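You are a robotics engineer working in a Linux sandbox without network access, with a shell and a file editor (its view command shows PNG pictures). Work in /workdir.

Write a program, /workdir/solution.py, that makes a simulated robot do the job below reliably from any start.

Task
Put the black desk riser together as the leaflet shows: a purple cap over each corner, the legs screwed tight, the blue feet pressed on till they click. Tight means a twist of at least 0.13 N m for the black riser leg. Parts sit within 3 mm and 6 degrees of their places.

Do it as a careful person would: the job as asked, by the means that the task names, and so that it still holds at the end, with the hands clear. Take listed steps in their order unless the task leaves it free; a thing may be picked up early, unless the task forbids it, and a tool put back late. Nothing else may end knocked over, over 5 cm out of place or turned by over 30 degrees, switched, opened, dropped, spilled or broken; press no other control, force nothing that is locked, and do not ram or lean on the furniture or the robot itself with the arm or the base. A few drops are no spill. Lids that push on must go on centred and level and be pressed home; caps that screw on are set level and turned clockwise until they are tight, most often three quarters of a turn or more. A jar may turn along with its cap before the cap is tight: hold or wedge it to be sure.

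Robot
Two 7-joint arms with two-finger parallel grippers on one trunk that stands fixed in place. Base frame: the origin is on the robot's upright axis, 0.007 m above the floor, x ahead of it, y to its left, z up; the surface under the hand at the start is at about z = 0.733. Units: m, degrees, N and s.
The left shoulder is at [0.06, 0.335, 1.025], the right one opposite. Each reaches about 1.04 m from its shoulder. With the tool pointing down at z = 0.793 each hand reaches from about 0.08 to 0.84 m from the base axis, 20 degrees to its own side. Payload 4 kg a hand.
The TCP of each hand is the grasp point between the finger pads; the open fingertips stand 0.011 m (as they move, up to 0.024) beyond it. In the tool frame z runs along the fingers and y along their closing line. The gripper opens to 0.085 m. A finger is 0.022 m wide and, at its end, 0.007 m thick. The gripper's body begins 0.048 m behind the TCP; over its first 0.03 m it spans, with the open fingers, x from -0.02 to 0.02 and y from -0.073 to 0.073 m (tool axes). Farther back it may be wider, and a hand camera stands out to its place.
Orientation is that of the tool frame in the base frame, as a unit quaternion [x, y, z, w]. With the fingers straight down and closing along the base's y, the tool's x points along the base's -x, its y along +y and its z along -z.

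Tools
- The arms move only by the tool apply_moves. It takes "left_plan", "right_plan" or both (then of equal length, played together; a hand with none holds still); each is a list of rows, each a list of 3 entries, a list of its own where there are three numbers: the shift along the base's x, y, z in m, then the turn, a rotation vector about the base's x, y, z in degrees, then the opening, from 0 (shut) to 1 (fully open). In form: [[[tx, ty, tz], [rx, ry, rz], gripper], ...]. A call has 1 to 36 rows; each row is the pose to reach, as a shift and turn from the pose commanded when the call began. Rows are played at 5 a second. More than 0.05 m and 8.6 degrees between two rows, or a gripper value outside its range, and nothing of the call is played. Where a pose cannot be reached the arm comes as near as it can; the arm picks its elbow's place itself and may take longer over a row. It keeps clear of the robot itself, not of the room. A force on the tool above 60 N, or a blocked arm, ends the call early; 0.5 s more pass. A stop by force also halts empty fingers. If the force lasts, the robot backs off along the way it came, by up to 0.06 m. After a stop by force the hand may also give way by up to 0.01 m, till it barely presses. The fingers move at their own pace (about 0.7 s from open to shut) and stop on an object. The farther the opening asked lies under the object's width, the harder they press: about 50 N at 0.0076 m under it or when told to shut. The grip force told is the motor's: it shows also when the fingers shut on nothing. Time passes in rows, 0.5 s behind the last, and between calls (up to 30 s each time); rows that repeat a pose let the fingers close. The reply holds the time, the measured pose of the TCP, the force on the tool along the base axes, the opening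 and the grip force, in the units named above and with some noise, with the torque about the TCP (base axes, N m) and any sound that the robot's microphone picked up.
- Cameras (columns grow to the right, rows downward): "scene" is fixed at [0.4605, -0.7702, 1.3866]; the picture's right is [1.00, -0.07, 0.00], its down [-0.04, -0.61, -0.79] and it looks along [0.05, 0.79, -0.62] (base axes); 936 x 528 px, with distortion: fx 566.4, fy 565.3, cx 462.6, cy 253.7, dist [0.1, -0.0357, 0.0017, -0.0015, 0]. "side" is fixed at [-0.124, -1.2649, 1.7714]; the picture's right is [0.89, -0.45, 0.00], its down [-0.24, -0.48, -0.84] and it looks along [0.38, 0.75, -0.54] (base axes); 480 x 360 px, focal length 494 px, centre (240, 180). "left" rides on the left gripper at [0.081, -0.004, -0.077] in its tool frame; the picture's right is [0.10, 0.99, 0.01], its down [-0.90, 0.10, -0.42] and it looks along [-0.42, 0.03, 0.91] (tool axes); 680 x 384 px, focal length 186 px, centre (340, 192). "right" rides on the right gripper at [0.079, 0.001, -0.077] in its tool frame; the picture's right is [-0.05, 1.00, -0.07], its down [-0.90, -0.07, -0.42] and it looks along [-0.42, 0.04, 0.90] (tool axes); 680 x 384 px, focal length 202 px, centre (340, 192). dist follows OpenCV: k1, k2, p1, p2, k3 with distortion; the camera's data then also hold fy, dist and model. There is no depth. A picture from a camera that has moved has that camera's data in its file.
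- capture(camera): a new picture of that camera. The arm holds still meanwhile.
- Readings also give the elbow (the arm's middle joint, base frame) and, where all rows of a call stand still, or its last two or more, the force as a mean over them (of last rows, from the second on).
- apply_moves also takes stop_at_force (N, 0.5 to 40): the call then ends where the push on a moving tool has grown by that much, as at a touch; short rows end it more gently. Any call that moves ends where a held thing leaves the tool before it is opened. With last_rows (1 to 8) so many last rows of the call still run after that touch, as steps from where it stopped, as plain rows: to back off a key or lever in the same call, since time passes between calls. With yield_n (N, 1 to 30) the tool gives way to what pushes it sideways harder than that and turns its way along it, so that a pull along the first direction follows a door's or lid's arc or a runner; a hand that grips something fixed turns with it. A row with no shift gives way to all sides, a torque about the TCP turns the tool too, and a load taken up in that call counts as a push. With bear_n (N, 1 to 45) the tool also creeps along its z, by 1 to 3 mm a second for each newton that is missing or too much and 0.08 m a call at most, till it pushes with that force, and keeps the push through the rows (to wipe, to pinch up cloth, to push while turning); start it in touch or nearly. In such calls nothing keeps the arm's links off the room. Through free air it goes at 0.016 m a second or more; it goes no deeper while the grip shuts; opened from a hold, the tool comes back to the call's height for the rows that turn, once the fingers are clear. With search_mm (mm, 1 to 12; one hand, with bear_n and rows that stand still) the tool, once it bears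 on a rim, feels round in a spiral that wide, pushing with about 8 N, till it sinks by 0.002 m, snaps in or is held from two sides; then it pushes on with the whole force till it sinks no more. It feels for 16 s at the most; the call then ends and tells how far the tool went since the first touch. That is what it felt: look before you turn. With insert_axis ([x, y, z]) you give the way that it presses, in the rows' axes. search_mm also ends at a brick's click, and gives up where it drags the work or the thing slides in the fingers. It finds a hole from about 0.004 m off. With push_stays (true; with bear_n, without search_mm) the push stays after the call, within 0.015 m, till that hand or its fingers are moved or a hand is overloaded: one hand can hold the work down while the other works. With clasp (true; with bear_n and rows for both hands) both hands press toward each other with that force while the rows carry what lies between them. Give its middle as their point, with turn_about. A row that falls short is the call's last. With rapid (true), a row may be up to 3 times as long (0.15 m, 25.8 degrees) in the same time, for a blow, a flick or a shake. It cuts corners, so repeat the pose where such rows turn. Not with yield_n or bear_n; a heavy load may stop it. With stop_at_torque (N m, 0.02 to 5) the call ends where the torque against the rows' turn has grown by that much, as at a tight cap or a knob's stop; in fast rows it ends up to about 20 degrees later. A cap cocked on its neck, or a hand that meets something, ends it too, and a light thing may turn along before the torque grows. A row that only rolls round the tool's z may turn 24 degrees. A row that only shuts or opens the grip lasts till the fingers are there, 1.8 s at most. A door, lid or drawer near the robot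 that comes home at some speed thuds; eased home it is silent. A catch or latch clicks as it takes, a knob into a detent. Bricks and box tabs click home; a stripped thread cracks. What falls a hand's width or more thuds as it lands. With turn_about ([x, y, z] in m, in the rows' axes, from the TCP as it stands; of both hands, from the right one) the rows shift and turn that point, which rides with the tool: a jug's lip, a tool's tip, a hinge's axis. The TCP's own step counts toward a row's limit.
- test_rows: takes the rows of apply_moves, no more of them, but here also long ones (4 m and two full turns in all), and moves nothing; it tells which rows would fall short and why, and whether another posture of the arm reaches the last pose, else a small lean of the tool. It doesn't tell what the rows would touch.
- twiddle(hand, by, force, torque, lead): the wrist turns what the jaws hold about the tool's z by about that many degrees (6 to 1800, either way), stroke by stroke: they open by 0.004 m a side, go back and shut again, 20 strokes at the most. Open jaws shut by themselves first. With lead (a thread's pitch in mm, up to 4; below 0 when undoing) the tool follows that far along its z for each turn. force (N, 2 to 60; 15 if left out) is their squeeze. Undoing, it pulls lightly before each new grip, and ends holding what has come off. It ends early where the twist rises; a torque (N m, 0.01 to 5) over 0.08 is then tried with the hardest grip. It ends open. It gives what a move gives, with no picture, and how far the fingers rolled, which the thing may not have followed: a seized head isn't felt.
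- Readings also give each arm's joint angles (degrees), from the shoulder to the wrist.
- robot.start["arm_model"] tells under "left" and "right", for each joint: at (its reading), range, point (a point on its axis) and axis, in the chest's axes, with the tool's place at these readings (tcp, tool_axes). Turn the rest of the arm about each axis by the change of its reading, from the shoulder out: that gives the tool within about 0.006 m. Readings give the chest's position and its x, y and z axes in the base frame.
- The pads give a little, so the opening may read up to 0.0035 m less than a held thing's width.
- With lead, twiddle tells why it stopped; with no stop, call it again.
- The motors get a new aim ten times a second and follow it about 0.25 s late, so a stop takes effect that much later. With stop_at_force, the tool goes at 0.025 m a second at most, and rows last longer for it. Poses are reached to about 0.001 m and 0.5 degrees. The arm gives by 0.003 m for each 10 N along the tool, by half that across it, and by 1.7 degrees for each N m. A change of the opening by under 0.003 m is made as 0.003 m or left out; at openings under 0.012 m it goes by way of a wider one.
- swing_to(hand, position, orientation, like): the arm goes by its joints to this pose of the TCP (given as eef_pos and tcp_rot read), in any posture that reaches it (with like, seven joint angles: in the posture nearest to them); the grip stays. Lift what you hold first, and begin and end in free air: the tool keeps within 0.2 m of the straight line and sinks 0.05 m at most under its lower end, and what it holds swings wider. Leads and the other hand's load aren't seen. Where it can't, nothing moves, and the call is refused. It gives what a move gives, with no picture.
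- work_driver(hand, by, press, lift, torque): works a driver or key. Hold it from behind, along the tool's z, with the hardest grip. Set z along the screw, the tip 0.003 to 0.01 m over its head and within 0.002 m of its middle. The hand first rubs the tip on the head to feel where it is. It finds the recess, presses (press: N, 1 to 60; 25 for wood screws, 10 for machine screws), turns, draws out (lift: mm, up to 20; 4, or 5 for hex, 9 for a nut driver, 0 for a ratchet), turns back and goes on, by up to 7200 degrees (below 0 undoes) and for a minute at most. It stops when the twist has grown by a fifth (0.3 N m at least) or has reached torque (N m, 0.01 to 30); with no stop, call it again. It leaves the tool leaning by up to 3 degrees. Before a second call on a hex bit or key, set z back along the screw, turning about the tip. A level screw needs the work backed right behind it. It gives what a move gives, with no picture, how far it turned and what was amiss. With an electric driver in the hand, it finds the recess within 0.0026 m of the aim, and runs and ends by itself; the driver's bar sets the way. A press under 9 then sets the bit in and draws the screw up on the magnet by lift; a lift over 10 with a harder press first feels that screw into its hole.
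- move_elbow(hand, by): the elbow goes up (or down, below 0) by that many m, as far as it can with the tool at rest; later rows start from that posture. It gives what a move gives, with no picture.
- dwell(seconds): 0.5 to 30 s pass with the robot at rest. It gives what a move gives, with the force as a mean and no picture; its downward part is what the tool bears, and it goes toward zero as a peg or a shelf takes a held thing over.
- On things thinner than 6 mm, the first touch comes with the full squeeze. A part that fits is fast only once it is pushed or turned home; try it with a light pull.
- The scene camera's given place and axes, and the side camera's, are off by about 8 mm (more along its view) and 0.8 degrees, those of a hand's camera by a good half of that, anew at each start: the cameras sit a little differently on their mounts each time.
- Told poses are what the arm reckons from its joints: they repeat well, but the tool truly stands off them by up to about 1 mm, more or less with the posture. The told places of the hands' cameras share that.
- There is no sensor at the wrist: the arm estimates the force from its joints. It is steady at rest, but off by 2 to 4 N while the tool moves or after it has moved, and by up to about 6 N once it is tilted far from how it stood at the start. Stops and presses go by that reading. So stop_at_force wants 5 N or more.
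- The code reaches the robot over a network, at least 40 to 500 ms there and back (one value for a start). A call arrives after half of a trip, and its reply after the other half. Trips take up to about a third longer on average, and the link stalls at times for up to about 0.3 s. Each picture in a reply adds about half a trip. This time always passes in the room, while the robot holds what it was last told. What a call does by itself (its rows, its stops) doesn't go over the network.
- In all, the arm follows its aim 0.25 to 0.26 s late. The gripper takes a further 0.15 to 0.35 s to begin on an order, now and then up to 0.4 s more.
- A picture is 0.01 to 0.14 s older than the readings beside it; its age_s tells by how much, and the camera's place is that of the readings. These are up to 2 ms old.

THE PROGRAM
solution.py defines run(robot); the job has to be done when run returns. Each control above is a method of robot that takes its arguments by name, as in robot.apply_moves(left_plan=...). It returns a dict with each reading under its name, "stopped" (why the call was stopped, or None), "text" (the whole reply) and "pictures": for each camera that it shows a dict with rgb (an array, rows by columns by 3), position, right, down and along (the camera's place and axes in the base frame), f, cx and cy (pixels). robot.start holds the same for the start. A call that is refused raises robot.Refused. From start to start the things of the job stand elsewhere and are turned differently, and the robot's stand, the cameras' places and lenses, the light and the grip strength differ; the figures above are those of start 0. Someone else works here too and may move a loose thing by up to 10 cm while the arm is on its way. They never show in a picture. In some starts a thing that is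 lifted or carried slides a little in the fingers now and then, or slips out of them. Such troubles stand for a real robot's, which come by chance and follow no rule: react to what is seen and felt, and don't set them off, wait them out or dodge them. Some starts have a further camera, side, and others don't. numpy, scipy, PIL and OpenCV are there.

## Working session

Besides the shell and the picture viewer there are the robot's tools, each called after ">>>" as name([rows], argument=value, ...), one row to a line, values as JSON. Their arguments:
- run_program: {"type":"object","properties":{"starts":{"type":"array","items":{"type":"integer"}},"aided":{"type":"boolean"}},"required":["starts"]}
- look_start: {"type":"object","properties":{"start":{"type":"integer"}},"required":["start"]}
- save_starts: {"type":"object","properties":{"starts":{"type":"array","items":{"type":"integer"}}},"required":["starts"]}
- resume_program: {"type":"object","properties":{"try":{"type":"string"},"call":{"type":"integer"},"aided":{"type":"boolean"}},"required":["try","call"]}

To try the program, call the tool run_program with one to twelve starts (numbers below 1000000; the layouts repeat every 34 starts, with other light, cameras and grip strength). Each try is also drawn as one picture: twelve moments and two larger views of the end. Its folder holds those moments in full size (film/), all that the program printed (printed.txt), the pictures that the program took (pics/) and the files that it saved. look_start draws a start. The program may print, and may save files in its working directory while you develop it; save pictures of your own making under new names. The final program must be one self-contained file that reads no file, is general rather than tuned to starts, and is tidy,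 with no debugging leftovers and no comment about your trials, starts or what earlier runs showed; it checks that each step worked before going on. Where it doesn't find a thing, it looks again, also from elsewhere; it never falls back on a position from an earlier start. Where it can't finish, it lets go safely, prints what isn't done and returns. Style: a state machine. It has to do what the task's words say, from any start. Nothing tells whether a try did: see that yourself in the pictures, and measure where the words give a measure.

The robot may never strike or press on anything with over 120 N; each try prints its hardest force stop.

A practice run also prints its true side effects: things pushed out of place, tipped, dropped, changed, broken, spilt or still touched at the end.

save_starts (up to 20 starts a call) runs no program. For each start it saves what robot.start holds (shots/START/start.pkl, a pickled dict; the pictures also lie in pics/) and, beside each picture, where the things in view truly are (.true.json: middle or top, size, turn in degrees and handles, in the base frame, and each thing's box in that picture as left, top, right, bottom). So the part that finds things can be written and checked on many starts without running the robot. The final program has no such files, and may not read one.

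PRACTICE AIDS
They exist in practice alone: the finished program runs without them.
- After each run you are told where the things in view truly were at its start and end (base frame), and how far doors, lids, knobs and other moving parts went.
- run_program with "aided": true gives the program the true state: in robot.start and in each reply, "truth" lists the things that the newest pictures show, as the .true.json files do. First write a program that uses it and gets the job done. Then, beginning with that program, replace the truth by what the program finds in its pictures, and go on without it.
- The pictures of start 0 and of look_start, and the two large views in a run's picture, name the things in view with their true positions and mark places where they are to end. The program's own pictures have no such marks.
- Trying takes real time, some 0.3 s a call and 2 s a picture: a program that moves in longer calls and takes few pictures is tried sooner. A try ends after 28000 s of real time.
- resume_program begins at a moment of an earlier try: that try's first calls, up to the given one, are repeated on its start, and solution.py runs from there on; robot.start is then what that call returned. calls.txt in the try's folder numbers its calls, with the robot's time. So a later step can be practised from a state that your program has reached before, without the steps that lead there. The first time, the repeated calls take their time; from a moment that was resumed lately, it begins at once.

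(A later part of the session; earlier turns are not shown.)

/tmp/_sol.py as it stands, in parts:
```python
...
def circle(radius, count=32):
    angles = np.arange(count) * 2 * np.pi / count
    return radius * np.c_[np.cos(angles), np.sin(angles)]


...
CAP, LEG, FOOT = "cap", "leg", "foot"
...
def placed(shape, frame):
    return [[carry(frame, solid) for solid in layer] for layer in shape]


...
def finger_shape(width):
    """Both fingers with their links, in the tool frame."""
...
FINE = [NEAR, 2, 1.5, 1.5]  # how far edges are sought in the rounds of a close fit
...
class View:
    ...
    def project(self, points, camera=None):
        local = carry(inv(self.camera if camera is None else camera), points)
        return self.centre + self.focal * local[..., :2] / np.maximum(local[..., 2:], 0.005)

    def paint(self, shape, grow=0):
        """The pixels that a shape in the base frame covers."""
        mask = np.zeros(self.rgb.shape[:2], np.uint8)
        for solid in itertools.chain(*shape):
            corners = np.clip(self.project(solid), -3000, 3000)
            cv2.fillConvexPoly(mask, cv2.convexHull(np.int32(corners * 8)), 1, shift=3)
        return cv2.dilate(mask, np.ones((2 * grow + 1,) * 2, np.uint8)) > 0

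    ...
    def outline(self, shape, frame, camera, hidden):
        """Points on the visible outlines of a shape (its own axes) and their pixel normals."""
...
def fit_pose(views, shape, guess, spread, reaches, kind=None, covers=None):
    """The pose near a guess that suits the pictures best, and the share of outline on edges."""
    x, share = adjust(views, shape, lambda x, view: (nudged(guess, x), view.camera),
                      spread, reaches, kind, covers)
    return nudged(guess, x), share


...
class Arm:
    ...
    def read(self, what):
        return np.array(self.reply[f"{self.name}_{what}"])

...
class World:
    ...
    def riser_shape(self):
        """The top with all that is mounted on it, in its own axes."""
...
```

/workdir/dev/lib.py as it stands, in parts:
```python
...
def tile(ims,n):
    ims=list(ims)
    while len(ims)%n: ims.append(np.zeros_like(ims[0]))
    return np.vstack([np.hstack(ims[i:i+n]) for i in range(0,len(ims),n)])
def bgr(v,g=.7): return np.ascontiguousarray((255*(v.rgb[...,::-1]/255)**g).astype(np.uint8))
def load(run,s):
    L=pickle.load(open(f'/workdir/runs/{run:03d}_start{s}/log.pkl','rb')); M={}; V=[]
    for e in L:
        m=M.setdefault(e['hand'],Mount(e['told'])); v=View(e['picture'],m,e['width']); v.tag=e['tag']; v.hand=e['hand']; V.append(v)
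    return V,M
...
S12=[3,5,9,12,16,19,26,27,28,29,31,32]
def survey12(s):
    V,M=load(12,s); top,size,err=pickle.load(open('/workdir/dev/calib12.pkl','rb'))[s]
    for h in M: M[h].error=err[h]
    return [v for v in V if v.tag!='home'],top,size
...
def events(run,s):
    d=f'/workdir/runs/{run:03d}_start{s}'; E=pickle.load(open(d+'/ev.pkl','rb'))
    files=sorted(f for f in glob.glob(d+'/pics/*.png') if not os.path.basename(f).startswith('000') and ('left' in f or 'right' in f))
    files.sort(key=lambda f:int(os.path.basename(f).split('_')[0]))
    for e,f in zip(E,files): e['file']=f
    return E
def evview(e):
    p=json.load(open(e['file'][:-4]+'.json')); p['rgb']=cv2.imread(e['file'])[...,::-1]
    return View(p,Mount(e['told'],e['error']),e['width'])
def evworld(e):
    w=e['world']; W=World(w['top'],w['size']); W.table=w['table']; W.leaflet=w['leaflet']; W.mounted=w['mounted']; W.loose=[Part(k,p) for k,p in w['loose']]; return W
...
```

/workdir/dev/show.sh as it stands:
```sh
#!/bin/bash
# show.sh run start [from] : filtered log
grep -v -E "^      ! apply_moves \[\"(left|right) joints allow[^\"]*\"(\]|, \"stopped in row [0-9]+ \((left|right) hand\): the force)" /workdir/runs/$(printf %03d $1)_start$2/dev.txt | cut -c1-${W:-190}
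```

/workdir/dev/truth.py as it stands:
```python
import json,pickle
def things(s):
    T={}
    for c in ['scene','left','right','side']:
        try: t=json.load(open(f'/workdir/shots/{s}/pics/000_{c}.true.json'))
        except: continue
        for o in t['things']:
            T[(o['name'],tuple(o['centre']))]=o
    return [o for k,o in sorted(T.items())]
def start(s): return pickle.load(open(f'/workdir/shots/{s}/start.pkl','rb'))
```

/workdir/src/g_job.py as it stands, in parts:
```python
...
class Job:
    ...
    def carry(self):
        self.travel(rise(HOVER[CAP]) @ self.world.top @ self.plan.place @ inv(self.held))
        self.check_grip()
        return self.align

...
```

>>> run_program(starts=[12,28,32,1], aided=true)

```text
start 12: the program ran to its end; ended at 1308 s after 624 calls; force stops 0; side effects: none; picture: runs/017_start12/film.png
truly, at the start (base frame, m): black riser top middle [0.699, 0.154, 0.741], turned -78.0 degrees; purple corner cap middle [0.469, 0.505, 0.747], turned -73.0 degrees; purple corner cap middle [0.449, 0.378, 0.753], turned -13.0 degrees; purple corner cap middle [0.567, 0.483, 0.754], turned 92.0 degrees; purple corner cap middle [0.659, 0.345, 0.753], turned -165.0 degrees; black riser leg middle [0.805, -0.137, 0.794], turned 155.0 degrees; blue foot middle [0.734, 0.529, 0.742], turned 35.0 degrees; black riser leg middle [0.849, -0.225, 0.794], turned 2.0 degrees; blue foot middle [0.779, 0.421, 0.742], turned 57.0 degrees; black riser leg middle [0.747, -0.117, 0.794], turned 61.0 degrees; blue foot middle [0.583, -0.293, 0.742], turned 143.0 degrees; black riser leg middle [0.757, -0.207, 0.794], turned -107.0 degrees; blue foot middle [0.698, -0.277, 0.75], turned 179.0 degrees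; corner cap board middle [0.572, 0.402, 0.745], turned -79.0 degrees
truly, at the end (base frame, m): black riser top middle [0.699, 0.162, 0.741], turned -81.0 degrees; purple corner cap middle [0.645, 0.029, 0.744], turned -172.0 degrees; purple corner cap middle [0.607, 0.272, 0.744], turned 98.0 degrees; purple corner cap middle [0.754, 0.294, 0.745], turned 9.0 degrees; purple corner cap middle [0.791, 0.052, 0.744], turned -81.0 degrees; black riser leg middle [0.786, 0.055, 0.8], turned 3.0 degrees; blue foot middle [0.734, 0.529, 0.742], turned 35.0 degrees; black riser leg middle [0.797, 0.278, 0.786], turned 111.0 degrees; blue foot middle [0.779, 0.421, 0.742], turned 57.0 degrees; black riser leg middle [0.648, 0.034, 0.8], turned -93.0 degrees; blue foot middle [0.583, -0.293, 0.742], turned 143.0 degrees; black riser leg middle [0.612, 0.268, 0.8], turned 142.0 degrees; blue foot middle [0.698, -0.277, 0.75], turned 179.0 degrees
verify: the top is not where it was
try_leg: the leg is not between the fingers
try_leg: the leg is not between the fingers
try_leg: the leg is not between the fingers
try_leg: the leg is not between the fingers
try_leg: the leg is not between the fingers
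try_leg: the leg is not between the fingers
try_leg: the leg is not between the fingers
Not done: 4 corner(s) without a foot; a leg that is not known to be fast

start 28: the program ran to its end; ended at 719 s after 417 calls; force stops 0; side effects: none; picture: runs/017_start28/film.png
truly, at the start (base frame, m): black riser top middle [0.635, 0.075, 0.753], turned -82.0 degrees; purple corner cap middle [0.564, 0.361, 0.765], turned -162.0 degrees; purple corner cap middle [0.79, 0.393, 0.76], turned -18.0 degrees; purple corner cap middle [0.614, 0.483, 0.759], turned -85.0 degrees; purple corner cap middle [0.711, 0.495, 0.76], turned 83.0 degrees; black riser leg middle [0.721, -0.16, 0.811], turned 162.0 degrees; blue foot middle [0.769, 0.307, 0.763], turned -113.0 degrees; black riser leg middle [0.721, -0.267, 0.811], turned 178.0 degrees; blue foot middle [0.703, 0.343, 0.763], turned -114.0 degrees; black riser leg middle [0.641, -0.177, 0.811], turned -71.0 degrees; blue foot middle [0.805, -0.24, 0.754], turned -93.0 degrees; black riser leg middle [0.638, -0.268, 0.811], turned 62.0 degrees; blue foot middle [0.813, -0.135, 0.755], turned 101.0 degrees; corner cap board middle [0.633, 0.373, 0.755], turned -78.0 degrees
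truly, at the end (base frame, m): black riser top middle [0.636, 0.077, 0.753], turned -82.0 degrees; purple corner cap middle [0.539, 0.197, 0.757], turned 98.0 degrees; purple corner cap middle [0.735, -0.043, 0.757], turned -81.0 degrees; purple corner cap middle [0.614, 0.483, 0.759], turned -85.0 degrees; purple corner cap middle [0.697, 0.22, 0.757], turned 8.0 degrees; black riser leg middle [0.721, -0.16, 0.811], turned 162.0 degrees; blue foot middle [0.769, 0.307, 0.763], turned -113.0 degrees; black riser leg middle [0.721, -0.267, 0.811], turned 178.0 degrees; blue foot middle [0.703, 0.343, 0.763], turned -114.0 degrees; black riser leg middle [0.641, -0.177, 0.811], turned -71.0 degrees; blue foot middle [0.805, -0.24, 0.754], turned -93.0 degrees; black riser leg middle [0.638, -0.268, 0.811], turned 62.0 degrees; blue foot middle [0.813, -0.135, 0.755], turned 101.0 degrees
A cap is not where it was.
A cap is not where it was.
A cap is not where it was.
A cap is not where it was.
A cap is not where it was.
A cap is not where it was.
A cap is not where it was.
A cap is not where it was.
A cap is not where it was.
A cap is not where it was.
A cap is not where it was.
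Not done: 1 corner(s) without a cap; 4 corner(s) without a leg; 4 corner(s) without a foot

start 32: the program ran to its end; ended at 1336 s after 717 calls; force stops 0; side effects: none; picture: runs/017_start32/film.png
truly, at the start (base frame, m): black riser top middle [0.617, -0.147, 0.745], turned -94.0 degrees; purple corner cap middle [0.722, 0.045, 0.752], turned 154.0 degrees; purple corner cap middle [0.502, 0.174, 0.751], turned 73.0 degrees; purple corner cap middle [0.668, 0.175, 0.757], turned 106.0 degrees; purple corner cap middle [0.577, 0.273, 0.747], turned -62.0 degrees; black riser leg middle [0.663, -0.388, 0.799], turned 144.0 degrees; blue foot middle [0.607, 0.042, 0.754], turned 9.0 degrees; black riser leg middle [0.646, -0.524, 0.799], turned 122.0 degrees; blue foot middle [0.734, 0.27, 0.745], turned -134.0 degrees; black riser leg middle [0.566, -0.391, 0.799], turned -30.0 degrees; blue foot middle [0.742, -0.373, 0.746], turned -92.0 degrees; black riser leg middle [0.584, -0.501, 0.799], turned 116.0 degrees; blue foot middle [0.429, -0.295, 0.745], turned -62.0 degrees; leg board middle [0.582, -0.455, 0.743], turned -92.0 degrees; corner cap board middle [0.66, 0.124, 0.747], turned -94.0 degrees
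truly, at the end (base frame, m): black riser top middle [0.626, -0.139, 0.745], turned -97.0 degrees; purple corner cap middle [0.686, -0.273, 0.748], turned -98.0 degrees; purple corner cap middle [0.566, -0.006, 0.748], turned 83.0 degrees; purple corner cap middle [0.535, -0.254, 0.748], turned 173.0 degrees; purple corner cap middle [0.717, -0.024, 0.748], turned -9.0 degrees; black riser leg middle [0.54, -0.25, 0.805], turned 8.0 degrees; blue foot middle [0.57, -0.011, 0.855], turned 47.0 degrees; black riser leg middle [0.711, -0.029, 0.805], turned -33.0 degrees; blue foot middle [0.54, -0.25, 0.855], turned 129.0 degrees; black riser leg middle [0.681, -0.268, 0.805], turned 104.0 degrees; blue foot middle [0.711, -0.029, 0.855], turned 137.0 degrees; black riser leg middle [0.57, -0.011, 0.805], turned -36.0 degrees; blue foot middle [0.681, -0.268, 0.855], turned 80.0 degrees
The riser is assembled.

start 1: the program ran to its end; ended at 1109 s after 641 calls; force stops 0; side effects: none; picture: runs/017_start1/film.png
truly, at the start (base frame, m): black riser top middle [0.516, 0.134, 0.757], turned -87.0 degrees; purple corner cap middle [0.333, 0.507, 0.769], turned 103.0 degrees; purple corner cap middle [0.274, 0.434, 0.754], turned 80.0 degrees; purple corner cap middle [0.536, 0.512, 0.768], turned 57.0 degrees; purple corner cap middle [0.332, 0.177, 0.76], turned -168.0 degrees; black riser leg middle [0.531, -0.117, 0.811], turned 98.0 degrees; blue foot middle [0.305, 0.249, 0.758], turned -37.0 degrees; black riser leg middle [0.559, -0.206, 0.811], turned -13.0 degrees; blue foot middle [0.676, 0.434, 0.758], turned 19.0 degrees; black riser leg middle [0.461, -0.126, 0.811], turned -119.0 degrees; blue foot middle [0.698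, -0.28, 0.758], turned -63.0 degrees; black riser leg middle [0.489, -0.232, 0.811], turned -34.0 degrees; blue foot middle [0.533, -0.312, 0.758], turned -84.0 degrees; leg board middle [0.499, -0.177, 0.755], turned -72.0 degrees; corner cap board middle [0.458, 0.447, 0.76], turned -86.0 degrees; riser leaflet middle [0.794, 0.172, 0.879], turned -87.0 degrees
truly, at the end (base frame, m): black riser top middle [0.522, 0.142, 0.757], turned -86.0 degrees; purple corner cap middle [0.456, 0.013, 0.761], turned -176.0 degrees; purple corner cap middle [0.438, 0.26, 0.761], turned 95.0 degrees; purple corner cap middle [0.606, 0.025, 0.761], turned -86.0 degrees; purple corner cap middle [0.587, 0.27, 0.761], turned 4.0 degrees; black riser leg middle [0.583, 0.266, 0.817], turned 152.0 degrees; blue foot middle [0.583, 0.266, 0.866], turned -3.0 degrees; black riser leg middle [0.444, 0.255, 0.817], turned 150.0 degrees; blue foot middle [0.601, 0.029, 0.866], turned -67.0 degrees; black riser leg middle [0.601, 0.029, 0.817], turned -79.0 degrees; blue foot middle [0.444, 0.255, 0.866], turned 16.0 degrees; black riser leg middle [0.461, 0.019, 0.817], turned 126.0 degrees; blue foot middle [0.461, 0.019, 0.866], turned -80.0 degrees; corner cap board middle [0.458, 0.447, 0.76], turned -86.0 degrees
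The riser is assembled.
```

```bash
cd /workdir; for s in 1 32 12; do echo == $s; W=260 dev/show.sh 17 $s | grep -E "^insert|inject|before gap|felt|now|! apply|  gap" | grep -v -E "heard|stopped in row" | sed -e 's/ call.*//' -e 's/! apply_moves//' | tr '\n' ' ' | sed -e 's/insert/\n/g' -e 's/  */ /g'; echo; done | cut -c1-420
```

```text
== 1
 inject [2.4 1.4 0. ] 
 cap before gap 9.5 ['the left tool went since the first touch: [-0.0002, 0.0002, -0.0006]'] felt gap -0.1 off [1.8 1.4] F [0.8 2.3 4.7] dt 18 now err [ 0.7 0.7 -0.8] tilt 0/0 yaw -1 gap -0.1 off [1.8 1.4] F [0.8 2.3 4.7] inject [0.2 2.8 0. ] 
 cap before gap 10.4 felt gap -0.1 off [-2. 1.2] F [ 0.1 -0.1 0.8] dt 4 now err [-0.6 -0.3 -0.4] tilt 1/0 yaw 0 gap -0.1 off [-2. 1.2] F [ 0.1 -0.1 0.8] inject [ 0.9 -2.7 0. ] 
 cap before gap 10.4 felt gap -0.1 off [ 0.7 -1.9] F [0. 0.2 0.1] dt 3 now err [-0. 0.5 -0.4] tilt 1/0 yaw -0 gap -0.1 off [ 0.7 -1.9] F [0. 0.2 0.1] inject [-2.4 -1.4 0. ] 
 cap before gap 11.1 felt gap 0.7 off [-0. 1.4] F [1.8 0.2 1. ] dt 5 now err [0.6 0.4 0.6] tilt 1/1 yaw 0 gap 0.7 off [-0. 1.4] F [1.8 0.2 1. ] inject [2.3 1.6 0. ] 
 leg gap 2.8 off [2.9 1.5] F [-0.1 0.2 1. ] inject [-2.6 1.1 0. ] 
 leg before gap 12.9 felt gap 2.7 off [-1. 2.2] F [ 0.4 -1.3 1.1] dt 4 now err [-0.6 1.5 -0.6] tilt 0/0 gap 2.7 off [-1. 2.2] F [ 0.4 -1.3 1.1] inject [-2.8 0.4 0. ] 
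 leg before gap 7.0 ['the right tool went since the first touch: [0.0004, 0.0001, -0.0002]'] felt gap 2.5 off [-2.8 0. ] F [1.4 2.7 8.6] dt 18 now err [-0. -0.3 -1. ] tilt 0/0 gap 2.5 off [-2.8 0. ] F [1.4 2.7 8.6] inject [1.5 2.4 0. ] 
 leg gap 5.3 off [0.8 1.2] F [3.1 0.7 0. ] inject [-0.3 -2.8 0. ] 
 foot before gap 19.0 felt gap 2.0 off [-0.6 1.6] F [ 1.9 1.1 -0.2] dt 6 now err [-0.7 0.2 -0.2] tilt 0/1 gap 2.0 off [-0.6 1.6] F [ 1.9 1.1 -0.2] inject [2.1 1.8 0. ] 
 foot before gap 17.9 felt gap 0.8 off [-0.1 0.2] F [1.8 1.1 1.7] dt 5 now err [ 1.2 1.6 -1.1] tilt 0/1 gap 0.8 off [-0.1 0.2] F [1.8 1.1 1.7] inject [-2.2 1.8 0. ] 
 foot before gap 18.8 felt gap 1.6 off [ 1.1 -0.4] F [-0.4 0.8 1.9] dt 7 now err [-0.8 0.3 -0.8] tilt 1/1 gap 1.6 off [ 1.1 -0.4] F [-0.4 0.8 1.9] inject [-2.8 -0.3 0. ] 
 foot before gap 18.8 felt gap 1.9 off [ 2. -2.9] F [0.7 2.4 2.2] dt 7 now err [-1. 0.6 -0.9] tilt 0/2 gap 1.9 off [ 2. -2.9] F [0.7 2.4 2.2] 
== 32
 inject [2.4 1.4 0. ] 
 cap gap 2.3 off [1.3 0.8] F [0.1 1. 0.9] inject [0.2 2.8 0. ] 
 cap before gap 12.2 felt gap 1.1 off [-2.2 3.8] F [ 0.2 -0.3 0.1] dt 6 now err [-0.5 0.1 -0.7] tilt 0/0 yaw 0 gap 1.1 off [-2.2 3.8] F [ 0.2 -0.3 0.1] inject [ 0.9 -2.7 0. ] 
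 cap before gap 11.6 felt gap 1.3 off [ 0.7 -2.5] F [ 0.3 1.2 -0.6] dt 3 now err [-0.9 0.7 -0.6] tilt 1/1 yaw -0 gap 1.3 off [ 0.7 -2.5] F [ 0.3 1.2 -0.6] inject [-2.4 -1.4 0. ] 
 cap before gap 11.7 felt gap 0.9 off [-2.4 -0.8] F [0.1 0.2 2.4] dt 4 now err [ 0.2 -0.4 -0.1] tilt 1/0 yaw -0 gap 0.9 off [-2.4 -0.8] F [0.1 0.2 2.4] inject [2.3 1.6 0. ] 
 leg gap 2.4 off [1.8 1. ] F [-1.1 -0.9 1.1] inject [-2.6 1.1 0. ] 
 leg gap 2.7 off [-3. 1.1] F [-0.8 -1.1 1.6] inject [-2.8 0.4 0. ] 
 leg gap 2.1 off [-2.4 -0.9] F [-1. -0.4 3. ] inject [1.5 2.4 0. ] 
 leg gap 5.7 off [0.7 0.4] F [-2.9 -1.3 2.2] inject [-0.3 -2.8 0. ] 
 foot before gap 19.5 felt gap 1.8 off [2.1 1.6] F [-2.2 -0.5 2.1] dt 7 now err [ 0.3 -1. -1.2] tilt 1/1 gap 1.8 off [2.1 1.6] F [-2.2 -0.5 2.1] inject [2.1 1.8 0. ] 
 foot before gap 19.3 felt gap 1.7 off [-0.2 0.9] F [-0.7 -2.1 3.3] dt 6 now err [ 0.1 -0.5 -1.2] tilt 1/1 gap 1.7 off [-0.2 0.9] F [-0.7 -2.1 3.3] inject [-2.2 1.8 0. ] 
 foot before gap 20.3 felt gap 15.0 off [-7. -2.8] F [3.6 1.2 0.3] dt 15 now err [ 0.7 -1.5 0.3] tilt 1/2 gap 34.6 off [-6.9 -2.4] F [ 2.4 2.8 -0.1] 
 foot gap 2.7 off [-0. -0.3] F [1.9 3.1 0.4] inject [-2.8 -0.3 0. ] 
 foot before gap 18.1 felt gap 0.4 off [0.7 0.2] F [2.1 3. 1.2] dt 7 now err [-1. 1.1 -1.6] tilt 0/0 gap 0.4 off [0.7 0.2] F [2.1 3. 1.2] 
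== 12
 inject [2.4 1.4 0. ] 
 cap before gap 12.1 felt gap 1.0 off [0.6 2. ] F [-0.8 -0.2 1.8] dt 5 now err [-0.8 0.8 -0.6] tilt 0/0 yaw -0 gap 1.0 off [0.6 2. ] F [-0.8 -0.2 1.8] inject [0.2 2.8 0. ] 
 cap before gap 11.6 felt gap 1.3 off [-1.8 -0.8] F [-0.2 -1.5 1.1] dt 5 now err [ 0.2 0.4 -0.4] tilt 0/0 yaw 0 gap 1.3 off [-1.8 -0.8] F [-0.2 -1.5 1.1] inject [ 0.9 -2.7 0. ] 
 cap gap 0.9 off [ 0.4 -1.4] F [-1.6 0. 1.5] inject [-2.4 -1.4 0. ] 
 cap gap 1.2 off [-3. -1.3] F [-0.2 -0.8 2.6] inject [2.3 1.6 0. ] 
 leg gap 3.6 off [1.6 1.5] F [-0.8 -0.6 0.9] inject [-2.6 1.1 0. ] 
 leg gap 4.1 off [-3.1 0.4] F [-0.3 -0.5 2.3] inject [-2.8 0.4 0. ] 
 leg gap 3.1 off [-2.7 -0.5] F [0.4 0.1 1.1] ['right hand out of reach, approached as far as the arm can: row 6 (row 6: joint 4 at its end (1 is at the shoulder); short by 0.008 m and 2.0 degrees)'] ['right hand out of reach, approached as far as the arm can: row 1 (row 1: joint 4 at its end (1 is at the shoulder); short by 0.007 m and 1.0 degrees)'] ['right hand out of reach, approached as far as the arm can: row 1 
 leg gap -4.6 off [-3.3 2.3] F [ 1.2 -0.7 -0.7] 
```

```bash
cd /workdir; dev/show.sh 17 12 > /tmp/x; n=$(grep -n "out of reach" /tmp/x | head -1 | cut -d: -f1); sed -n "$((n-14)),$((n+34))p" /tmp/x | cut -c1-170; echo ======; dev/show.sh 17 28 > /tmp/x;  n=$(grep -n "lose_part" /tmp/x | head -1 | cut -d: -f1); sed -n "$((n-6)),$((n+2))p" /tmp/x; grep -B3 lose_part /tmp/x | grep -E "recog|refine"
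```

```text
    seat err [-0.1  0.7 -0.8] tilt 0/0
choose leg call 506 t 1069 real 1336
inspect leg call 506 t 1069 real 1336
    recognise q0.97 [ 849.2 -224.1  737.6] tilt 0 err [ 0.2  0.9 -0.7] tilt 0/0
    plan 4.2 right corner 1 pitch 50 pick [676.6 -57.   59.1 -98.6] place [691.5  31.6  23.   39.6]
approach leg call 512 t 1086 real 1347
    refine 1 q0.83 [ 0.1 -0.3  0.1] err [ 0.3  0.6 -0.6] tilt 0/0
    refine 3 q0.92 [ 0.  -0.1  0.1] err [ 0.2  0.8 -0.5] tilt 0/0
pick_up leg call 519 t 1099 real 1355
    width 18.0 of 18.2 87.3 [ 39.3  69.7  49.4  46.1   1.   52.9 -71.8]
carry leg call 521 t 1103 real 1359
align leg call 523 t 1110 real 1367
    held q0.66 [ 0.1  0.1 -0. ] [ 0.  -0.1 -0. ] err [-0.2  0.4 -0.7] tilt 0/0
    top moved [ 74.9 -21.2   0. ] 11.1
      ! apply_moves ['right hand out of reach, approached as far as the arm can: row 6 (row 6: joint 4 at its end (1 is at the shoulder); short by 0.008 m and 2.0 degrees
      ! apply_moves ['right hand out of reach, approached as far as the arm can: row 1 (row 1: joint 4 at its end (1 is at the shoulder); short by 0.007 m and 1.0 degrees
      ! apply_moves ['right hand out of reach, approached as far as the arm can: row 1 (row 1: joint 4 at its end (1 is at the shoulder); short by 0.006 m and 1.0 degrees
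    inject [1.5 2.4 0. ]
      ! apply_moves ['right hand out of reach, approached as far as the arm can: row 1 (row 1: joint 4 at its end (1 is at the shoulder); short by 0.003 m and 0.0 degrees
insert leg call 530 t 1120 real 1377
    gap -4.6 off [-3.3  2.3] F [ 1.2 -0.7 -0.7]
release leg call 531 t 1123 real 1381
verify leg call 534 t 1128 real 1385
      elbow
   TROUBLE Trouble('the top is not where it was')
recover leg call 540 t 1146 real 1396
    top moved [-75.3  21.4  -0.1] -11.1
verify leg call 543 t 1151 real 1400
    top moved [-0.5 -0.5 -0.1] 0.0
    refine 1 q0.35 [ 0.6  0.5 -0.2] err [-47.   12.1  12.8] tilt 0/0
    seat err [-47.6  11.7  13. ] tilt 0/0
reach_leg leg call 545 t 1155 real 1403
try_leg leg call 549 t 1163 real 1407
   TROUBLE Trouble('the leg is not between the fingers')
recover leg call 551 t 1166 real 1409
    top moved [1.4 1.  0. ] -0.0
verify leg call 554 t 1171 real 1413
    top moved [-1.  -1.  -0.2] 0.0
    refine 1 q0.38 [ 0.8 -1.2 -0.1] err [-46.4  10.5  12.7] tilt 0/0
    seat err [-47.2  11.7  12.8] tilt 0/0
reach_leg leg call 556 t 1177 real 1417
try_leg leg call 560 t 1185 real 1421
   TROUBLE Trouble('the leg is not between the fingers')
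recover leg call 562 t 1188 real 1423
    top moved [ 0.5  0.2 -0.1] -0.0
verify leg call 565 t 1192 real 1427
    top moved [-0.7 -0.4 -0.1] 0.1
    refine 1 q0.32 [ 0.5 -0.5  0.4] err [-46.9  11.   13.1] tilt 0/0
    seat err [-47.4  11.5  12.6] tilt 0/0
======
choose cap call 81 t 124 real 124
inspect cap call 81 t 124 real 124
    recognise q0.91 [610.4 484.2 752.5] tilt 29 err [ 0.6 -1.1 -0.4] tilt 29/29 yaw 1
    plan 1.1 left corner 3 pitch 20 pick [ 492.9  -17.2   25.6 -112.9] place [ 582.7   24.7   40.8 -109.7]
approach cap call 86 t 132 real 132
    refine 1 q0.15 [-0.4  0.4 -0.5] err [ 0.2 -0.8 -0.8] tilt 29/29 yaw 0
lose_part cap call 89 t 137 real 136
search cap call 89 t 137 real 136
    stock leg [ 641.8 -177.8  749.8] q0.91 tilt 0
    refine 1 q0.15 [-0.4  0.4 -0.5] err [ 0.2 -0.8 -0.8] tilt 29/29 yaw 0
    refine 1 q0.15 [-0.4  0.4 -0.2] err [ 0.1 -0.7 -0.9] tilt 29/29 yaw 0
    refine 1 q0.12 [-0.4  0.3 -0.6] err [ 0.2 -0.8 -1.1] tilt 29/29 yaw 0
    refine 1 q0.15 [-0.3  0.2 -0.8] err [ 0.2 -0.8 -0.8] tilt 29/29 yaw 0
    refine 1 q0.15 [-0.3 -0.  -0.5] err [ 0.1 -1.  -0.8] tilt 30/29 yaw 0
    refine 1 q0.14 [-0.6 -0.4 -0.7] err [-0.2 -1.1 -0.9] tilt 30/29 yaw 0
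    refine 1 q0.12 [-0.6 -0.  -0.7] err [ 0.1 -1.  -0.9] tilt 30/29 yaw 0
    refine 1 q0.10 [-0.2  0.1 -0.3] err [ 0.2 -0.9 -0.8] tilt 29/29 yaw 0
    refine 1 q0.12 [-0.4  0.2 -0.9] err [ 0.1 -0.8 -0.8] tilt 29/29 yaw 0
    refine 1 q0.12 [-0.5  0.2 -0.3] err [ 0.1 -0.9 -0.8] tilt 29/29 yaw 0
    refine 1 q0.10 [-0.4 -0.2 -0.9] err [ 0.1 -1.  -0.9] tilt 29/29 yaw 0
```

```bash
cd /workdir; dev/show.sh 17 1 | grep -E "stroke|true|try_leg" | head -48 | cut -c1-130; dev/show.sh 17 12 | grep -E "stroke|true|try_leg" | head -44| tail -34 | cut -c1-130
```

```text
try_leg leg call 204 t 328 real 354
    stroke left lean 0 n 1 sq 2.8 grip 18 push 26.2 Fz 25.8 lag 18.6 off [0.5 0.1] T 0.11 turns 0.2
    stroke left lean 1 n 6 sq 2.8 grip 20 push 25.8 Fz 26.3 lag 18.3 off [ 1.4 -0.2] T 0.00 turns 0.2
      true [(0.764, 76.0, 0)] seat 0.7605 [([0.519, 0.137], -85.0)]
    stroke left lean 0 n 15 sq 2.8 grip 19 push 31.0 Fz 31.4 lag 22.0 off [ 0.6 -0.3] T 0.15 turns 0.8
    stroke left lean 1 n 15 sq 2.8 grip 19 push 30.7 Fz 31.4 lag 21.8 off [ 0.2 -0.5] T 0.09 turns 1.5
    stroke left lean 1 n 15 sq 2.8 grip 19 push 31.7 Fz 30.4 lag 22.5 off [ 0.5 -0.8] T 0.00 turns 2.1
    stroke left lean 1 n 15 sq 2.8 grip 19 push 30.3 Fz 28.9 lag 21.5 off [ 0.9 -0.4] T 0.13 turns 2.7
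    stroke left lean 1 n 15 sq 2.8 grip 19 push 31.3 Fz 31.1 lag 22.2 off [ 0.7 -0.6] T 0.11 turns 3.3
    stroke left lean 0 n 15 sq 2.8 grip 19 push 19.0 Fz 19.1 lag 13.5 off [-1.8 -2.8] T 0.30 turns 4.0
try_leg leg call 241 t 410 real 482
    stroke left lean 0 n 1 sq 2.8 grip 19 push 27.9 Fz 26.3 lag 19.8 off [ 0.4 -0.2] T 0.07 turns 4.2
    stroke left lean 0 n 6 sq 2.8 grip 19 push 16.2 Fz 16.2 lag 11.5 off [-2.  -2.6] T 0.33 turns 4.2
      true [(0.761, -78.0, 0)] seat 0.7605 [([0.522, 0.14], -85.0)]
try_leg leg call 289 t 478 real 563
    stroke left lean 0 n 1 sq 2.8 grip 18 push 25.9 Fz 27.7 lag 15.6 off [0.4 0. ] T 0.11 turns 0.2
    stroke left lean 1 n 6 sq 2.8 grip 18 push 25.1 Fz 27.4 lag 15.1 off [1. 0.] T -0.01 turns 0.2
      true [(0.764, -53.0, 0)] seat 0.7605 [([0.522, 0.142], -85.0)]
    stroke left lean 1 n 15 sq 2.8 grip 19 push 28.8 Fz 32.6 lag 17.3 off [ 0.6 -0.7] T 0.02 turns 0.8
    stroke left lean 0 n 15 sq 2.8 grip 18 push 28.8 Fz 32.1 lag 17.3 off [ 0.9 -0.6] T 0.13 turns 1.5
    stroke left lean 1 n 15 sq 2.8 grip 21 push 28.9 Fz 30.9 lag 17.4 off [ 0.6 -1.6] T 0.05 turns 2.1
    stroke left lean 0 n 15 sq 2.8 grip 20 push 27.3 Fz 30.2 lag 16.4 off [ 0.8 -0.2] T 0.10 turns 2.7
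    stroke left lean 0 n 15 sq 2.8 grip 20 push 26.3 Fz 29.1 lag 15.8 off [ 0.9 -0.2] T 0.11 turns 3.3
    stroke left lean 0 n 15 sq 2.8 grip 18 push 17.6 Fz 19.6 lag 10.6 off [-0.7 -2.7] T 0.33 turns 4.0
try_leg leg call 326 t 557 real 696
    stroke left lean 0 n 1 sq 2.8 grip 19 push 26.2 Fz 27.0 lag 15.8 off [0.6 0.5] T 0.11 turns 4.2
    stroke left lean 0 n 6 sq 2.8 grip 17 push 13.6 Fz 13.9 lag 8.2 off [ 0.1 -1.6] T 0.26 turns 4.2
      true [(0.761, 153.0, 0)] seat 0.7605 [([0.522, 0.143], -85.0)]
try_leg leg call 375 t 652 real 816
    stroke left lean 0 n 1 sq 2.8 grip 18 push 27.4 Fz 29.0 lag 16.0 off [0.7 0. ] T 0.04 turns 0.2
    stroke left lean 1 n 6 sq 2.8 grip 19 push 26.4 Fz 29.6 lag 15.4 off [ 0.9 -0.3] T 0.09 turns 0.2
      true [(0.764, -79.0, 0)] seat 0.7604 [([0.52, 0.142], -86.0)]
    stroke left lean 1 n 15 sq 2.8 grip 19 push 29.1 Fz 33.0 lag 17.0 off [ 0.6 -0.8] T 0.10 turns 0.8
    stroke left lean 1 n 15 sq 2.8 grip 20 push 28.9 Fz 29.4 lag 16.9 off [ 0.3 -0.6] T 0.07 turns 1.5
    stroke left lean 1 n 15 sq 2.8 grip 19 push 29.8 Fz 31.9 lag 17.4 off [ 0.6 -0.4] T 0.02 turns 2.1
    stroke left lean 1 n 15 sq 2.8 grip 19 push 28.7 Fz 30.4 lag 16.8 off [ 0.8 -0.8] T 0.11 turns 2.7
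    stroke left lean 0 n 15 sq 2.8 grip 18 push 28.4 Fz 32.1 lag 16.6 off [ 0.4 -0.3] T 0.05 turns 3.3
    stroke left lean 0 n 15 sq 2.8 grip 19 push 19.0 Fz 20.3 lag 11.1 off [-1.1 -2. ] T 0.25 turns 4.0
try_leg leg call 412 t 730 real 952
    stroke left lean 0 n 1 sq 2.8 grip 18 push 27.6 Fz 28.1 lag 16.1 off [1.2 0. ] T -0.01 turns 4.2
    stroke left lean 0 n 6 sq 2.8 grip 19 push 14.6 Fz 17.4 lag 8.5 off [-1.  -1.4] T 0.37 turns 4.2
      true [(0.761, 125.0, 0)] seat 0.7604 [([0.522, 0.143], -86.0)]
try_leg leg call 462 t 811 real 1030
    stroke left lean 0 n 1 sq 2.8 grip 18 push 27.6 Fz 26.2 lag 12.3 off [ 0.5 -0. ] T 0.09 turns 0.2
    stroke left lean 1 n 6 sq 2.8 grip 18 push 26.5 Fz 28.0 lag 11.8 off [ 1.  -0.3] T 0.03 turns 0.2
      true [(0.764, -56.0, 0)] seat 0.7602 [([0.521, 0.143], -86.0)]
    stroke left lean 1 n 15 sq 2.8 grip 20 push 27.9 Fz 29.5 lag 12.5 off [-0.  -1.6] T 0.14 turns 0.8
    stroke left lean 0 n 15 sq 2.8 grip 19 push 29.2 Fz 28.4 lag 13.1 off [ 0.4 -1.1] T 0.08 turns 1.5
    stroke left lean 0 n 15 sq 2.8 grip 25 push 24.9 Fz 26.0 lag 18.9 off [-1.1 -1.3] T 0.37 turns 4.6
    stroke left lean 0 n 15 sq 2.8 grip 25 push 17.4 Fz 19.3 lag 13.2 off [-1.8 -1.3] T 0.50 turns 5.2
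try_leg leg call 252 t 504 real 570
    stroke left lean 0 n 1 sq 2.8 grip 25 push 27.6 Fz 27.9 lag 21.0 off [-0.4  0.3] T -0.06 turns 5.4
    stroke left lean 0 n 6 sq 2.8 grip 25 push 19.6 Fz 21.9 lag 14.9 off [-2.6 -1.9] T 0.19 turns 5.4
      true [(0.744, -92.0, 0)] seat 0.7438 [([0.701, 0.156], -80.0)]
try_leg leg call 303 t 605 real 667
    stroke left lean 30 n 1 sq 2.8 grip 24 push 27.0 Fz 25.6 lag 24.1 off [ 0.6 -0.3] T 0.17 turns 0.2
    stroke left lean 31 n 11 sq 2.8 grip 25 push 26.3 Fz 25.4 lag 23.5 off [ 1.2 -0.9] T 0.04 turns 0.2
      true [(0.749, 99.0, 0)] seat 0.7436 [([0.7, 0.156], -80.0)]
    stroke left lean 31 n 13 sq 2.8 grip 25 push 25.6 Fz 26.5 lag 22.9 off [1.7 0.2] T 0.09 turns 0.5
    stroke left lean 31 n 13 sq 2.8 grip 25 push 25.4 Fz 24.7 lag 22.7 off [ 1.  -0.8] T -0.04 turns 0.8
    stroke left lean 31 n 13 sq 2.8 grip 25 push 25.6 Fz 25.8 lag 22.9 off [1.7 0. ] T 0.05 turns 1.0
    stroke left lean 31 n 13 sq 2.8 grip 25 push 25.4 Fz 25.8 lag 22.7 off [1.6 0.4] T -0.09 turns 1.3
    stroke left lean 31 n 13 sq 2.8 grip 26 push 25.7 Fz 26.5 lag 23.0 off [2.1 1.1] T -0.02 turns 1.6
    stroke left lean 31 n 13 sq 2.8 grip 25 push 26.2 Fz 27.5 lag 23.4 off [2.  1.6] T -0.07 turns 1.8
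    stroke left lean 31 n 13 sq 2.8 grip 26 push 25.7 Fz 26.6 lag 23.0 off [2.1 0.8] T -0.06 turns 2.1
    stroke left lean 31 n 13 sq 2.8 grip 25 push 26.0 Fz 28.4 lag 23.2 off [1.5 0.7] T -0.05 turns 2.4
    stroke left lean 31 n 13 sq 2.8 grip 25 push 25.6 Fz 27.3 lag 22.9 off [1.8 1.7] T -0.03 turns 2.6
    stroke left lean 31 n 13 sq 2.8 grip 26 push 25.0 Fz 29.2 lag 22.3 off [2.1 2. ] T -0.04 turns 2.9
    stroke left lean 31 n 13 sq 2.8 grip 25 push 25.5 Fz 26.2 lag 22.8 off [2.2 1.8] T 0.13 turns 3.2
    stroke left lean 31 n 13 sq 2.8 grip 25 push 25.9 Fz 28.3 lag 23.1 off [2.3 2.4] T 0.04 turns 3.4
    stroke left lean 31 n 13 sq 2.8 grip 26 push 25.7 Fz 26.5 lag 23.0 off [2.6 1.7] T 0.00 turns 3.7
    stroke left lean 31 n 13 sq 2.8 grip 25 push 25.0 Fz 25.7 lag 22.3 off [2.4 2. ] T -0.08 turns 4.0
    stroke left lean 31 n 13 sq 2.8 grip 26 push 26.2 Fz 28.2 lag 23.4 off [2.6 2.9] T -0.04 turns 4.2
    stroke left lean 31 n 13 sq 2.8 grip 26 push 25.4 Fz 26.9 lag 22.7 off [2.8 2.5] T 0.13 turns 4.5
    stroke left lean 31 n 13 sq 2.8 grip 25 push 22.4 Fz 21.9 lag 20.0 off [ 2.7 -0.2] T 0.22 turns 4.8
try_leg leg call 395 t 826 real 1039
    stroke left lean 31 n 1 sq 2.8 grip 24 push 26.8 Fz 26.0 lag 23.9 off [0.5 0.8] T 0.27 turns 5.0
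    stroke left lean 31 n 11 sq 2.8 grip 24 push 20.6 Fz 20.3 lag 18.4 off [ 2.2 -0.8] T 0.18 turns 5.0
      true [(0.744, 3.0, 0)] seat 0.7436 [([0.701, 0.158], -81.0)]
try_leg leg call 444 t 923 real 1130
    stroke left lean 0 n 1 sq 2.8 grip 24 push 27.4 Fz 27.3 lag 17.5 off [0.6 0. ] T -0.08 turns 0.2
    stroke left lean 1 n 6 sq 2.8 grip 25 push 26.9 Fz 27.9 lag 17.2 off [1.3 0.1] T 0.02 turns 0.2
```

```bash
cd /workdir; cat > /tmp/i.py <<'E'
exec(open('/workdir/dev/lib.py').read())
ims=[]
def full(v,shape,frame,cov=None):
    im=bgr(v); pts,n=v.outline(shape,frame,v.camera,v.blind if cov is None else v.blind|v.paint(cov,2))
    for a in v.project(carry(frame,pts)): cv2.circle(im,tuple(a.round().astype(int).tolist()),0,(0,255,0),-1)
    return im,len(pts)
for e in events(17,12):
    if e['call'] in (524,544):
        v=evview(e); W=evworld(e); cov=None if e['held'] is None else placed(W.shapes[LEG],v.tool@e['held'])
        im,n=full(v,W.riser_shape(),W.top,cov); ims.append(im); print(n,fit_pose([v],W.riser_shape(),W.top,[.004,.004,.0003,0,0,2],FINE,covers=cov and (lambda v:cov))[1])
E=events(17,28)
for e in E:
    if e['call'] in (86,89):
        v=evview(e); W=evworld(e); im,n=full(v,W.shapes[CAP],[x for x in E if x['call']==89][0]['part'][1]); ims.append(im); print(n)
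cv2.imwrite('/tmp/a.png',tile(ims,2))
E
python3 /tmp/i.py
```

```text
40 0.4626946928833695
119
156
```

View /tmp/a.png

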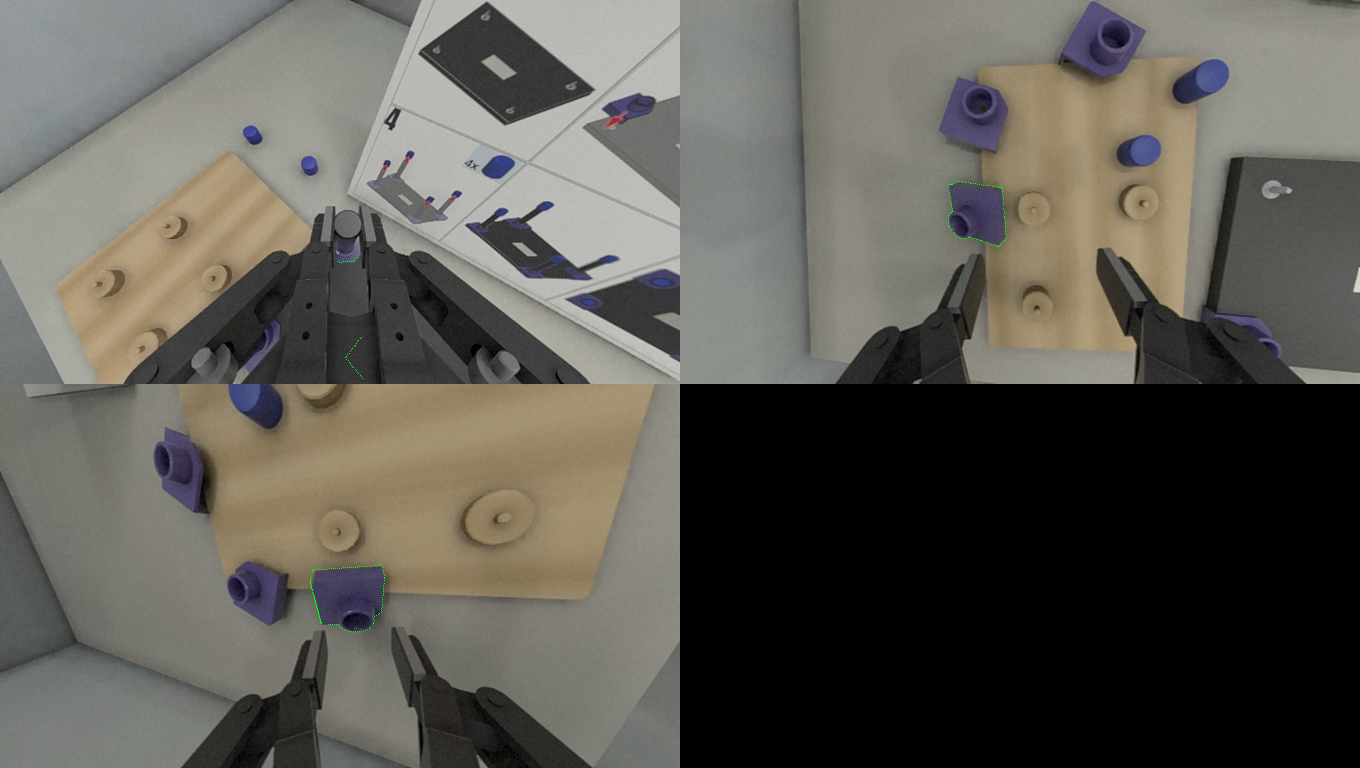

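```bash
cd /workdir; cat > /tmp/c1.py <<'E'
exec(open('/workdir/dev/lib.py').read())
np.set_printoptions(precision=2)
D=pickle.load(open('/workdir/dev/worlds12.pkl','rb'))
def stats(tag,items):
    R={}
    for h,v,W in items:
        logs=np.log(cv2.GaussianBlur(v.rgb,(0,0),.9)+6); ch=logs[...,::2]-logs[...,1:2]
        hand=cv2.erode(np.uint8(v.paint(placed(finger_shape(v.width),v.tool))),np.ones((15,15)))>0
        refs=[np.median(ch[v.brightness>=np.median(v.brightness)],0),np.median(ch[hand],0)]
        for p in W.loose:
            if p.kind==LEG: continue
            m=(cv2.erode(np.uint8(v.paint(placed(W.shapes[p.kind],p.pose))),np.ones((5,5)))>0)&~v.blind
            if m.sum()>40:
                c=np.median(ch[m],0)
                if (c-refs[1])[1]>.2: R.setdefault((h,p.kind),[]).append(np.r_[c-refs[0],c-refs[1]])
    for h in('left','right'):
        o=''
        for k in (CAP,FOOT):
            if (h,k) in R:
                r=np.array(R[h,k]); f=lambda x:'%5.2f..%5.2f'%tuple(np.percentile(x,[3,97]))
                o+=' | %s old r %s  new r %s b %s'%(k,f(r[:,0]-.06*r[:,1]),f(r[:,2]-.06*r[:,3]),f(r[:,3]))
        print(tag,h[0],o)
for s in S12:
    V,top,size=survey12(s); W=evworld(D[s]); stats('%2d'%s,[(v.hand,v,W) for v in V])
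E
python3 /tmp/c1.py
```

```text
 3 l  | cap old r  0.01.. 0.05  new r  0.04.. 0.07 b  0.36.. 0.53 | foot old r -0.26..-0.05  new r -0.24..-0.03 b  0.63.. 0.77
 3 r  | cap old r  0.01.. 0.06  new r  0.03.. 0.09 b  0.56.. 0.66 | foot old r -0.35..-0.18  new r -0.32..-0.15 b  0.76.. 0.92
 5 l  | cap old r  0.05.. 0.13  new r  0.06.. 0.14 b  0.31.. 0.58 | foot old r -0.19..-0.15  new r -0.18..-0.13 b  0.69.. 0.80
 5 r  | cap old r  0.11.. 0.14  new r  0.13.. 0.17 b  0.55.. 0.65 | foot old r -0.17..-0.02  new r -0.16..-0.01 b  0.64.. 0.91
 9 l  | cap old r  0.03.. 0.10  new r  0.04.. 0.12 b  0.42.. 0.67 | foot old r -0.36..-0.23  new r -0.34..-0.21 b  0.67.. 0.84
 9 r  | cap old r  0.04.. 0.09  new r  0.05.. 0.09 b  0.53.. 0.62 | foot old r -0.28..-0.20  new r -0.28..-0.20 b  0.66.. 0.77
12 l  | cap old r  0.03.. 0.09  new r  0.04.. 0.10 b  0.47.. 0.68 | foot old r -0.20..-0.08  new r -0.20..-0.07 b  0.76.. 0.88
12 r  | cap old r  0.06.. 0.11  new r  0.06.. 0.13 b  0.53.. 0.70 | foot old r -0.17..-0.09  new r -0.17..-0.09 b  0.81.. 0.92
16 l  | cap old r  0.05.. 0.14  new r  0.06.. 0.16 b  0.25.. 0.68 | foot old r -0.22..-0.06  new r -0.20..-0.04 b  0.73.. 0.89
16 r  | cap old r  0.04.. 0.09  new r  0.05.. 0.10 b  0.40.. 0.61 | foot old r -0.24..-0.14  new r -0.23..-0.14 b  0.67.. 0.79
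19 l  | cap old r  0.06.. 0.15  new r  0.08.. 0.17 b  0.42.. 0.70 | foot old r -0.28..-0.22  new r -0.26..-0.20 b  0.78.. 0.89
19 r  | cap old r  0.10.. 0.15  new r  0.11.. 0.17 b  0.57.. 0.72 | foot old r -0.31..-0.23  new r -0.28..-0.21 b  0.75.. 0.86
26 l  | cap old r  0.05.. 0.08  new r  0.06.. 0.09 b  0.50.. 0.60 | foot old r -0.27..-0.08  new r -0.26..-0.07 b  0.68.. 0.84
26 r  | cap old r  0.04.. 0.07  new r  0.05.. 0.08 b  0.52.. 0.59 | foot old r -0.29..-0.05  new r -0.28..-0.05 b  0.47.. 0.81
27 l  | cap old r  0.02.. 0.06  new r  0.04.. 0.07 b  0.39.. 0.62 | foot old r -0.31..-0.23  new r -0.29..-0.21 b  0.74.. 0.86
27 r  | cap old r  0.06.. 0.09  new r  0.09.. 0.12 b  0.58.. 0.64 | foot old r -0.25..-0.12  new r -0.22..-0.09 b  0.75.. 0.91
28 l  | cap old r  0.04.. 0.10  new r  0.05.. 0.11 b  0.33.. 0.59 | foot old r -0.24..-0.14  new r -0.22..-0.13 b  0.64.. 0.78
28 r  | cap old r  0.06.. 0.11  new r  0.07.. 0.12 b  0.52.. 0.61 | foot old r -0.25..-0.13  new r -0.23..-0.12 b  0.70.. 0.84
29 l  | cap old r  0.03.. 0.08  new r  0.05.. 0.09 b  0.39.. 0.60 | foot old r -0.22..-0.05  new r -0.21..-0.04 b  0.64.. 0.82
29 r  | cap old r  0.04.. 0.09  new r  0.06.. 0.09 b  0.60.. 0.69 | foot old r -0.28..-0.12  new r -0.28..-0.11 b  0.75.. 0.92
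31 l  | cap old r  0.05.. 0.16  new r  0.07.. 0.17 b  0.38.. 0.69 | foot old r -0.14..-0.07  new r -0.13..-0.05 b  0.63.. 0.91
31 r  | cap old r  0.11.. 0.17  new r  0.12.. 0.19 b  0.55.. 0.66 | foot old r -0.13..-0.08  new r -0.11..-0.06 b  0.69.. 0.88
32 l  | cap old r  0.03.. 0.10  new r  0.05.. 0.12 b  0.40.. 0.68 | foot old r -0.23..-0.17  new r -0.21..-0.14 b  0.72.. 0.87
32 r  | cap old r  0.05.. 0.09  new r  0.08.. 0.11 b  0.62.. 0.69 | foot old r -0.23..-0.20  new r -0.21..-0.17 b  0.79.. 0.92
```

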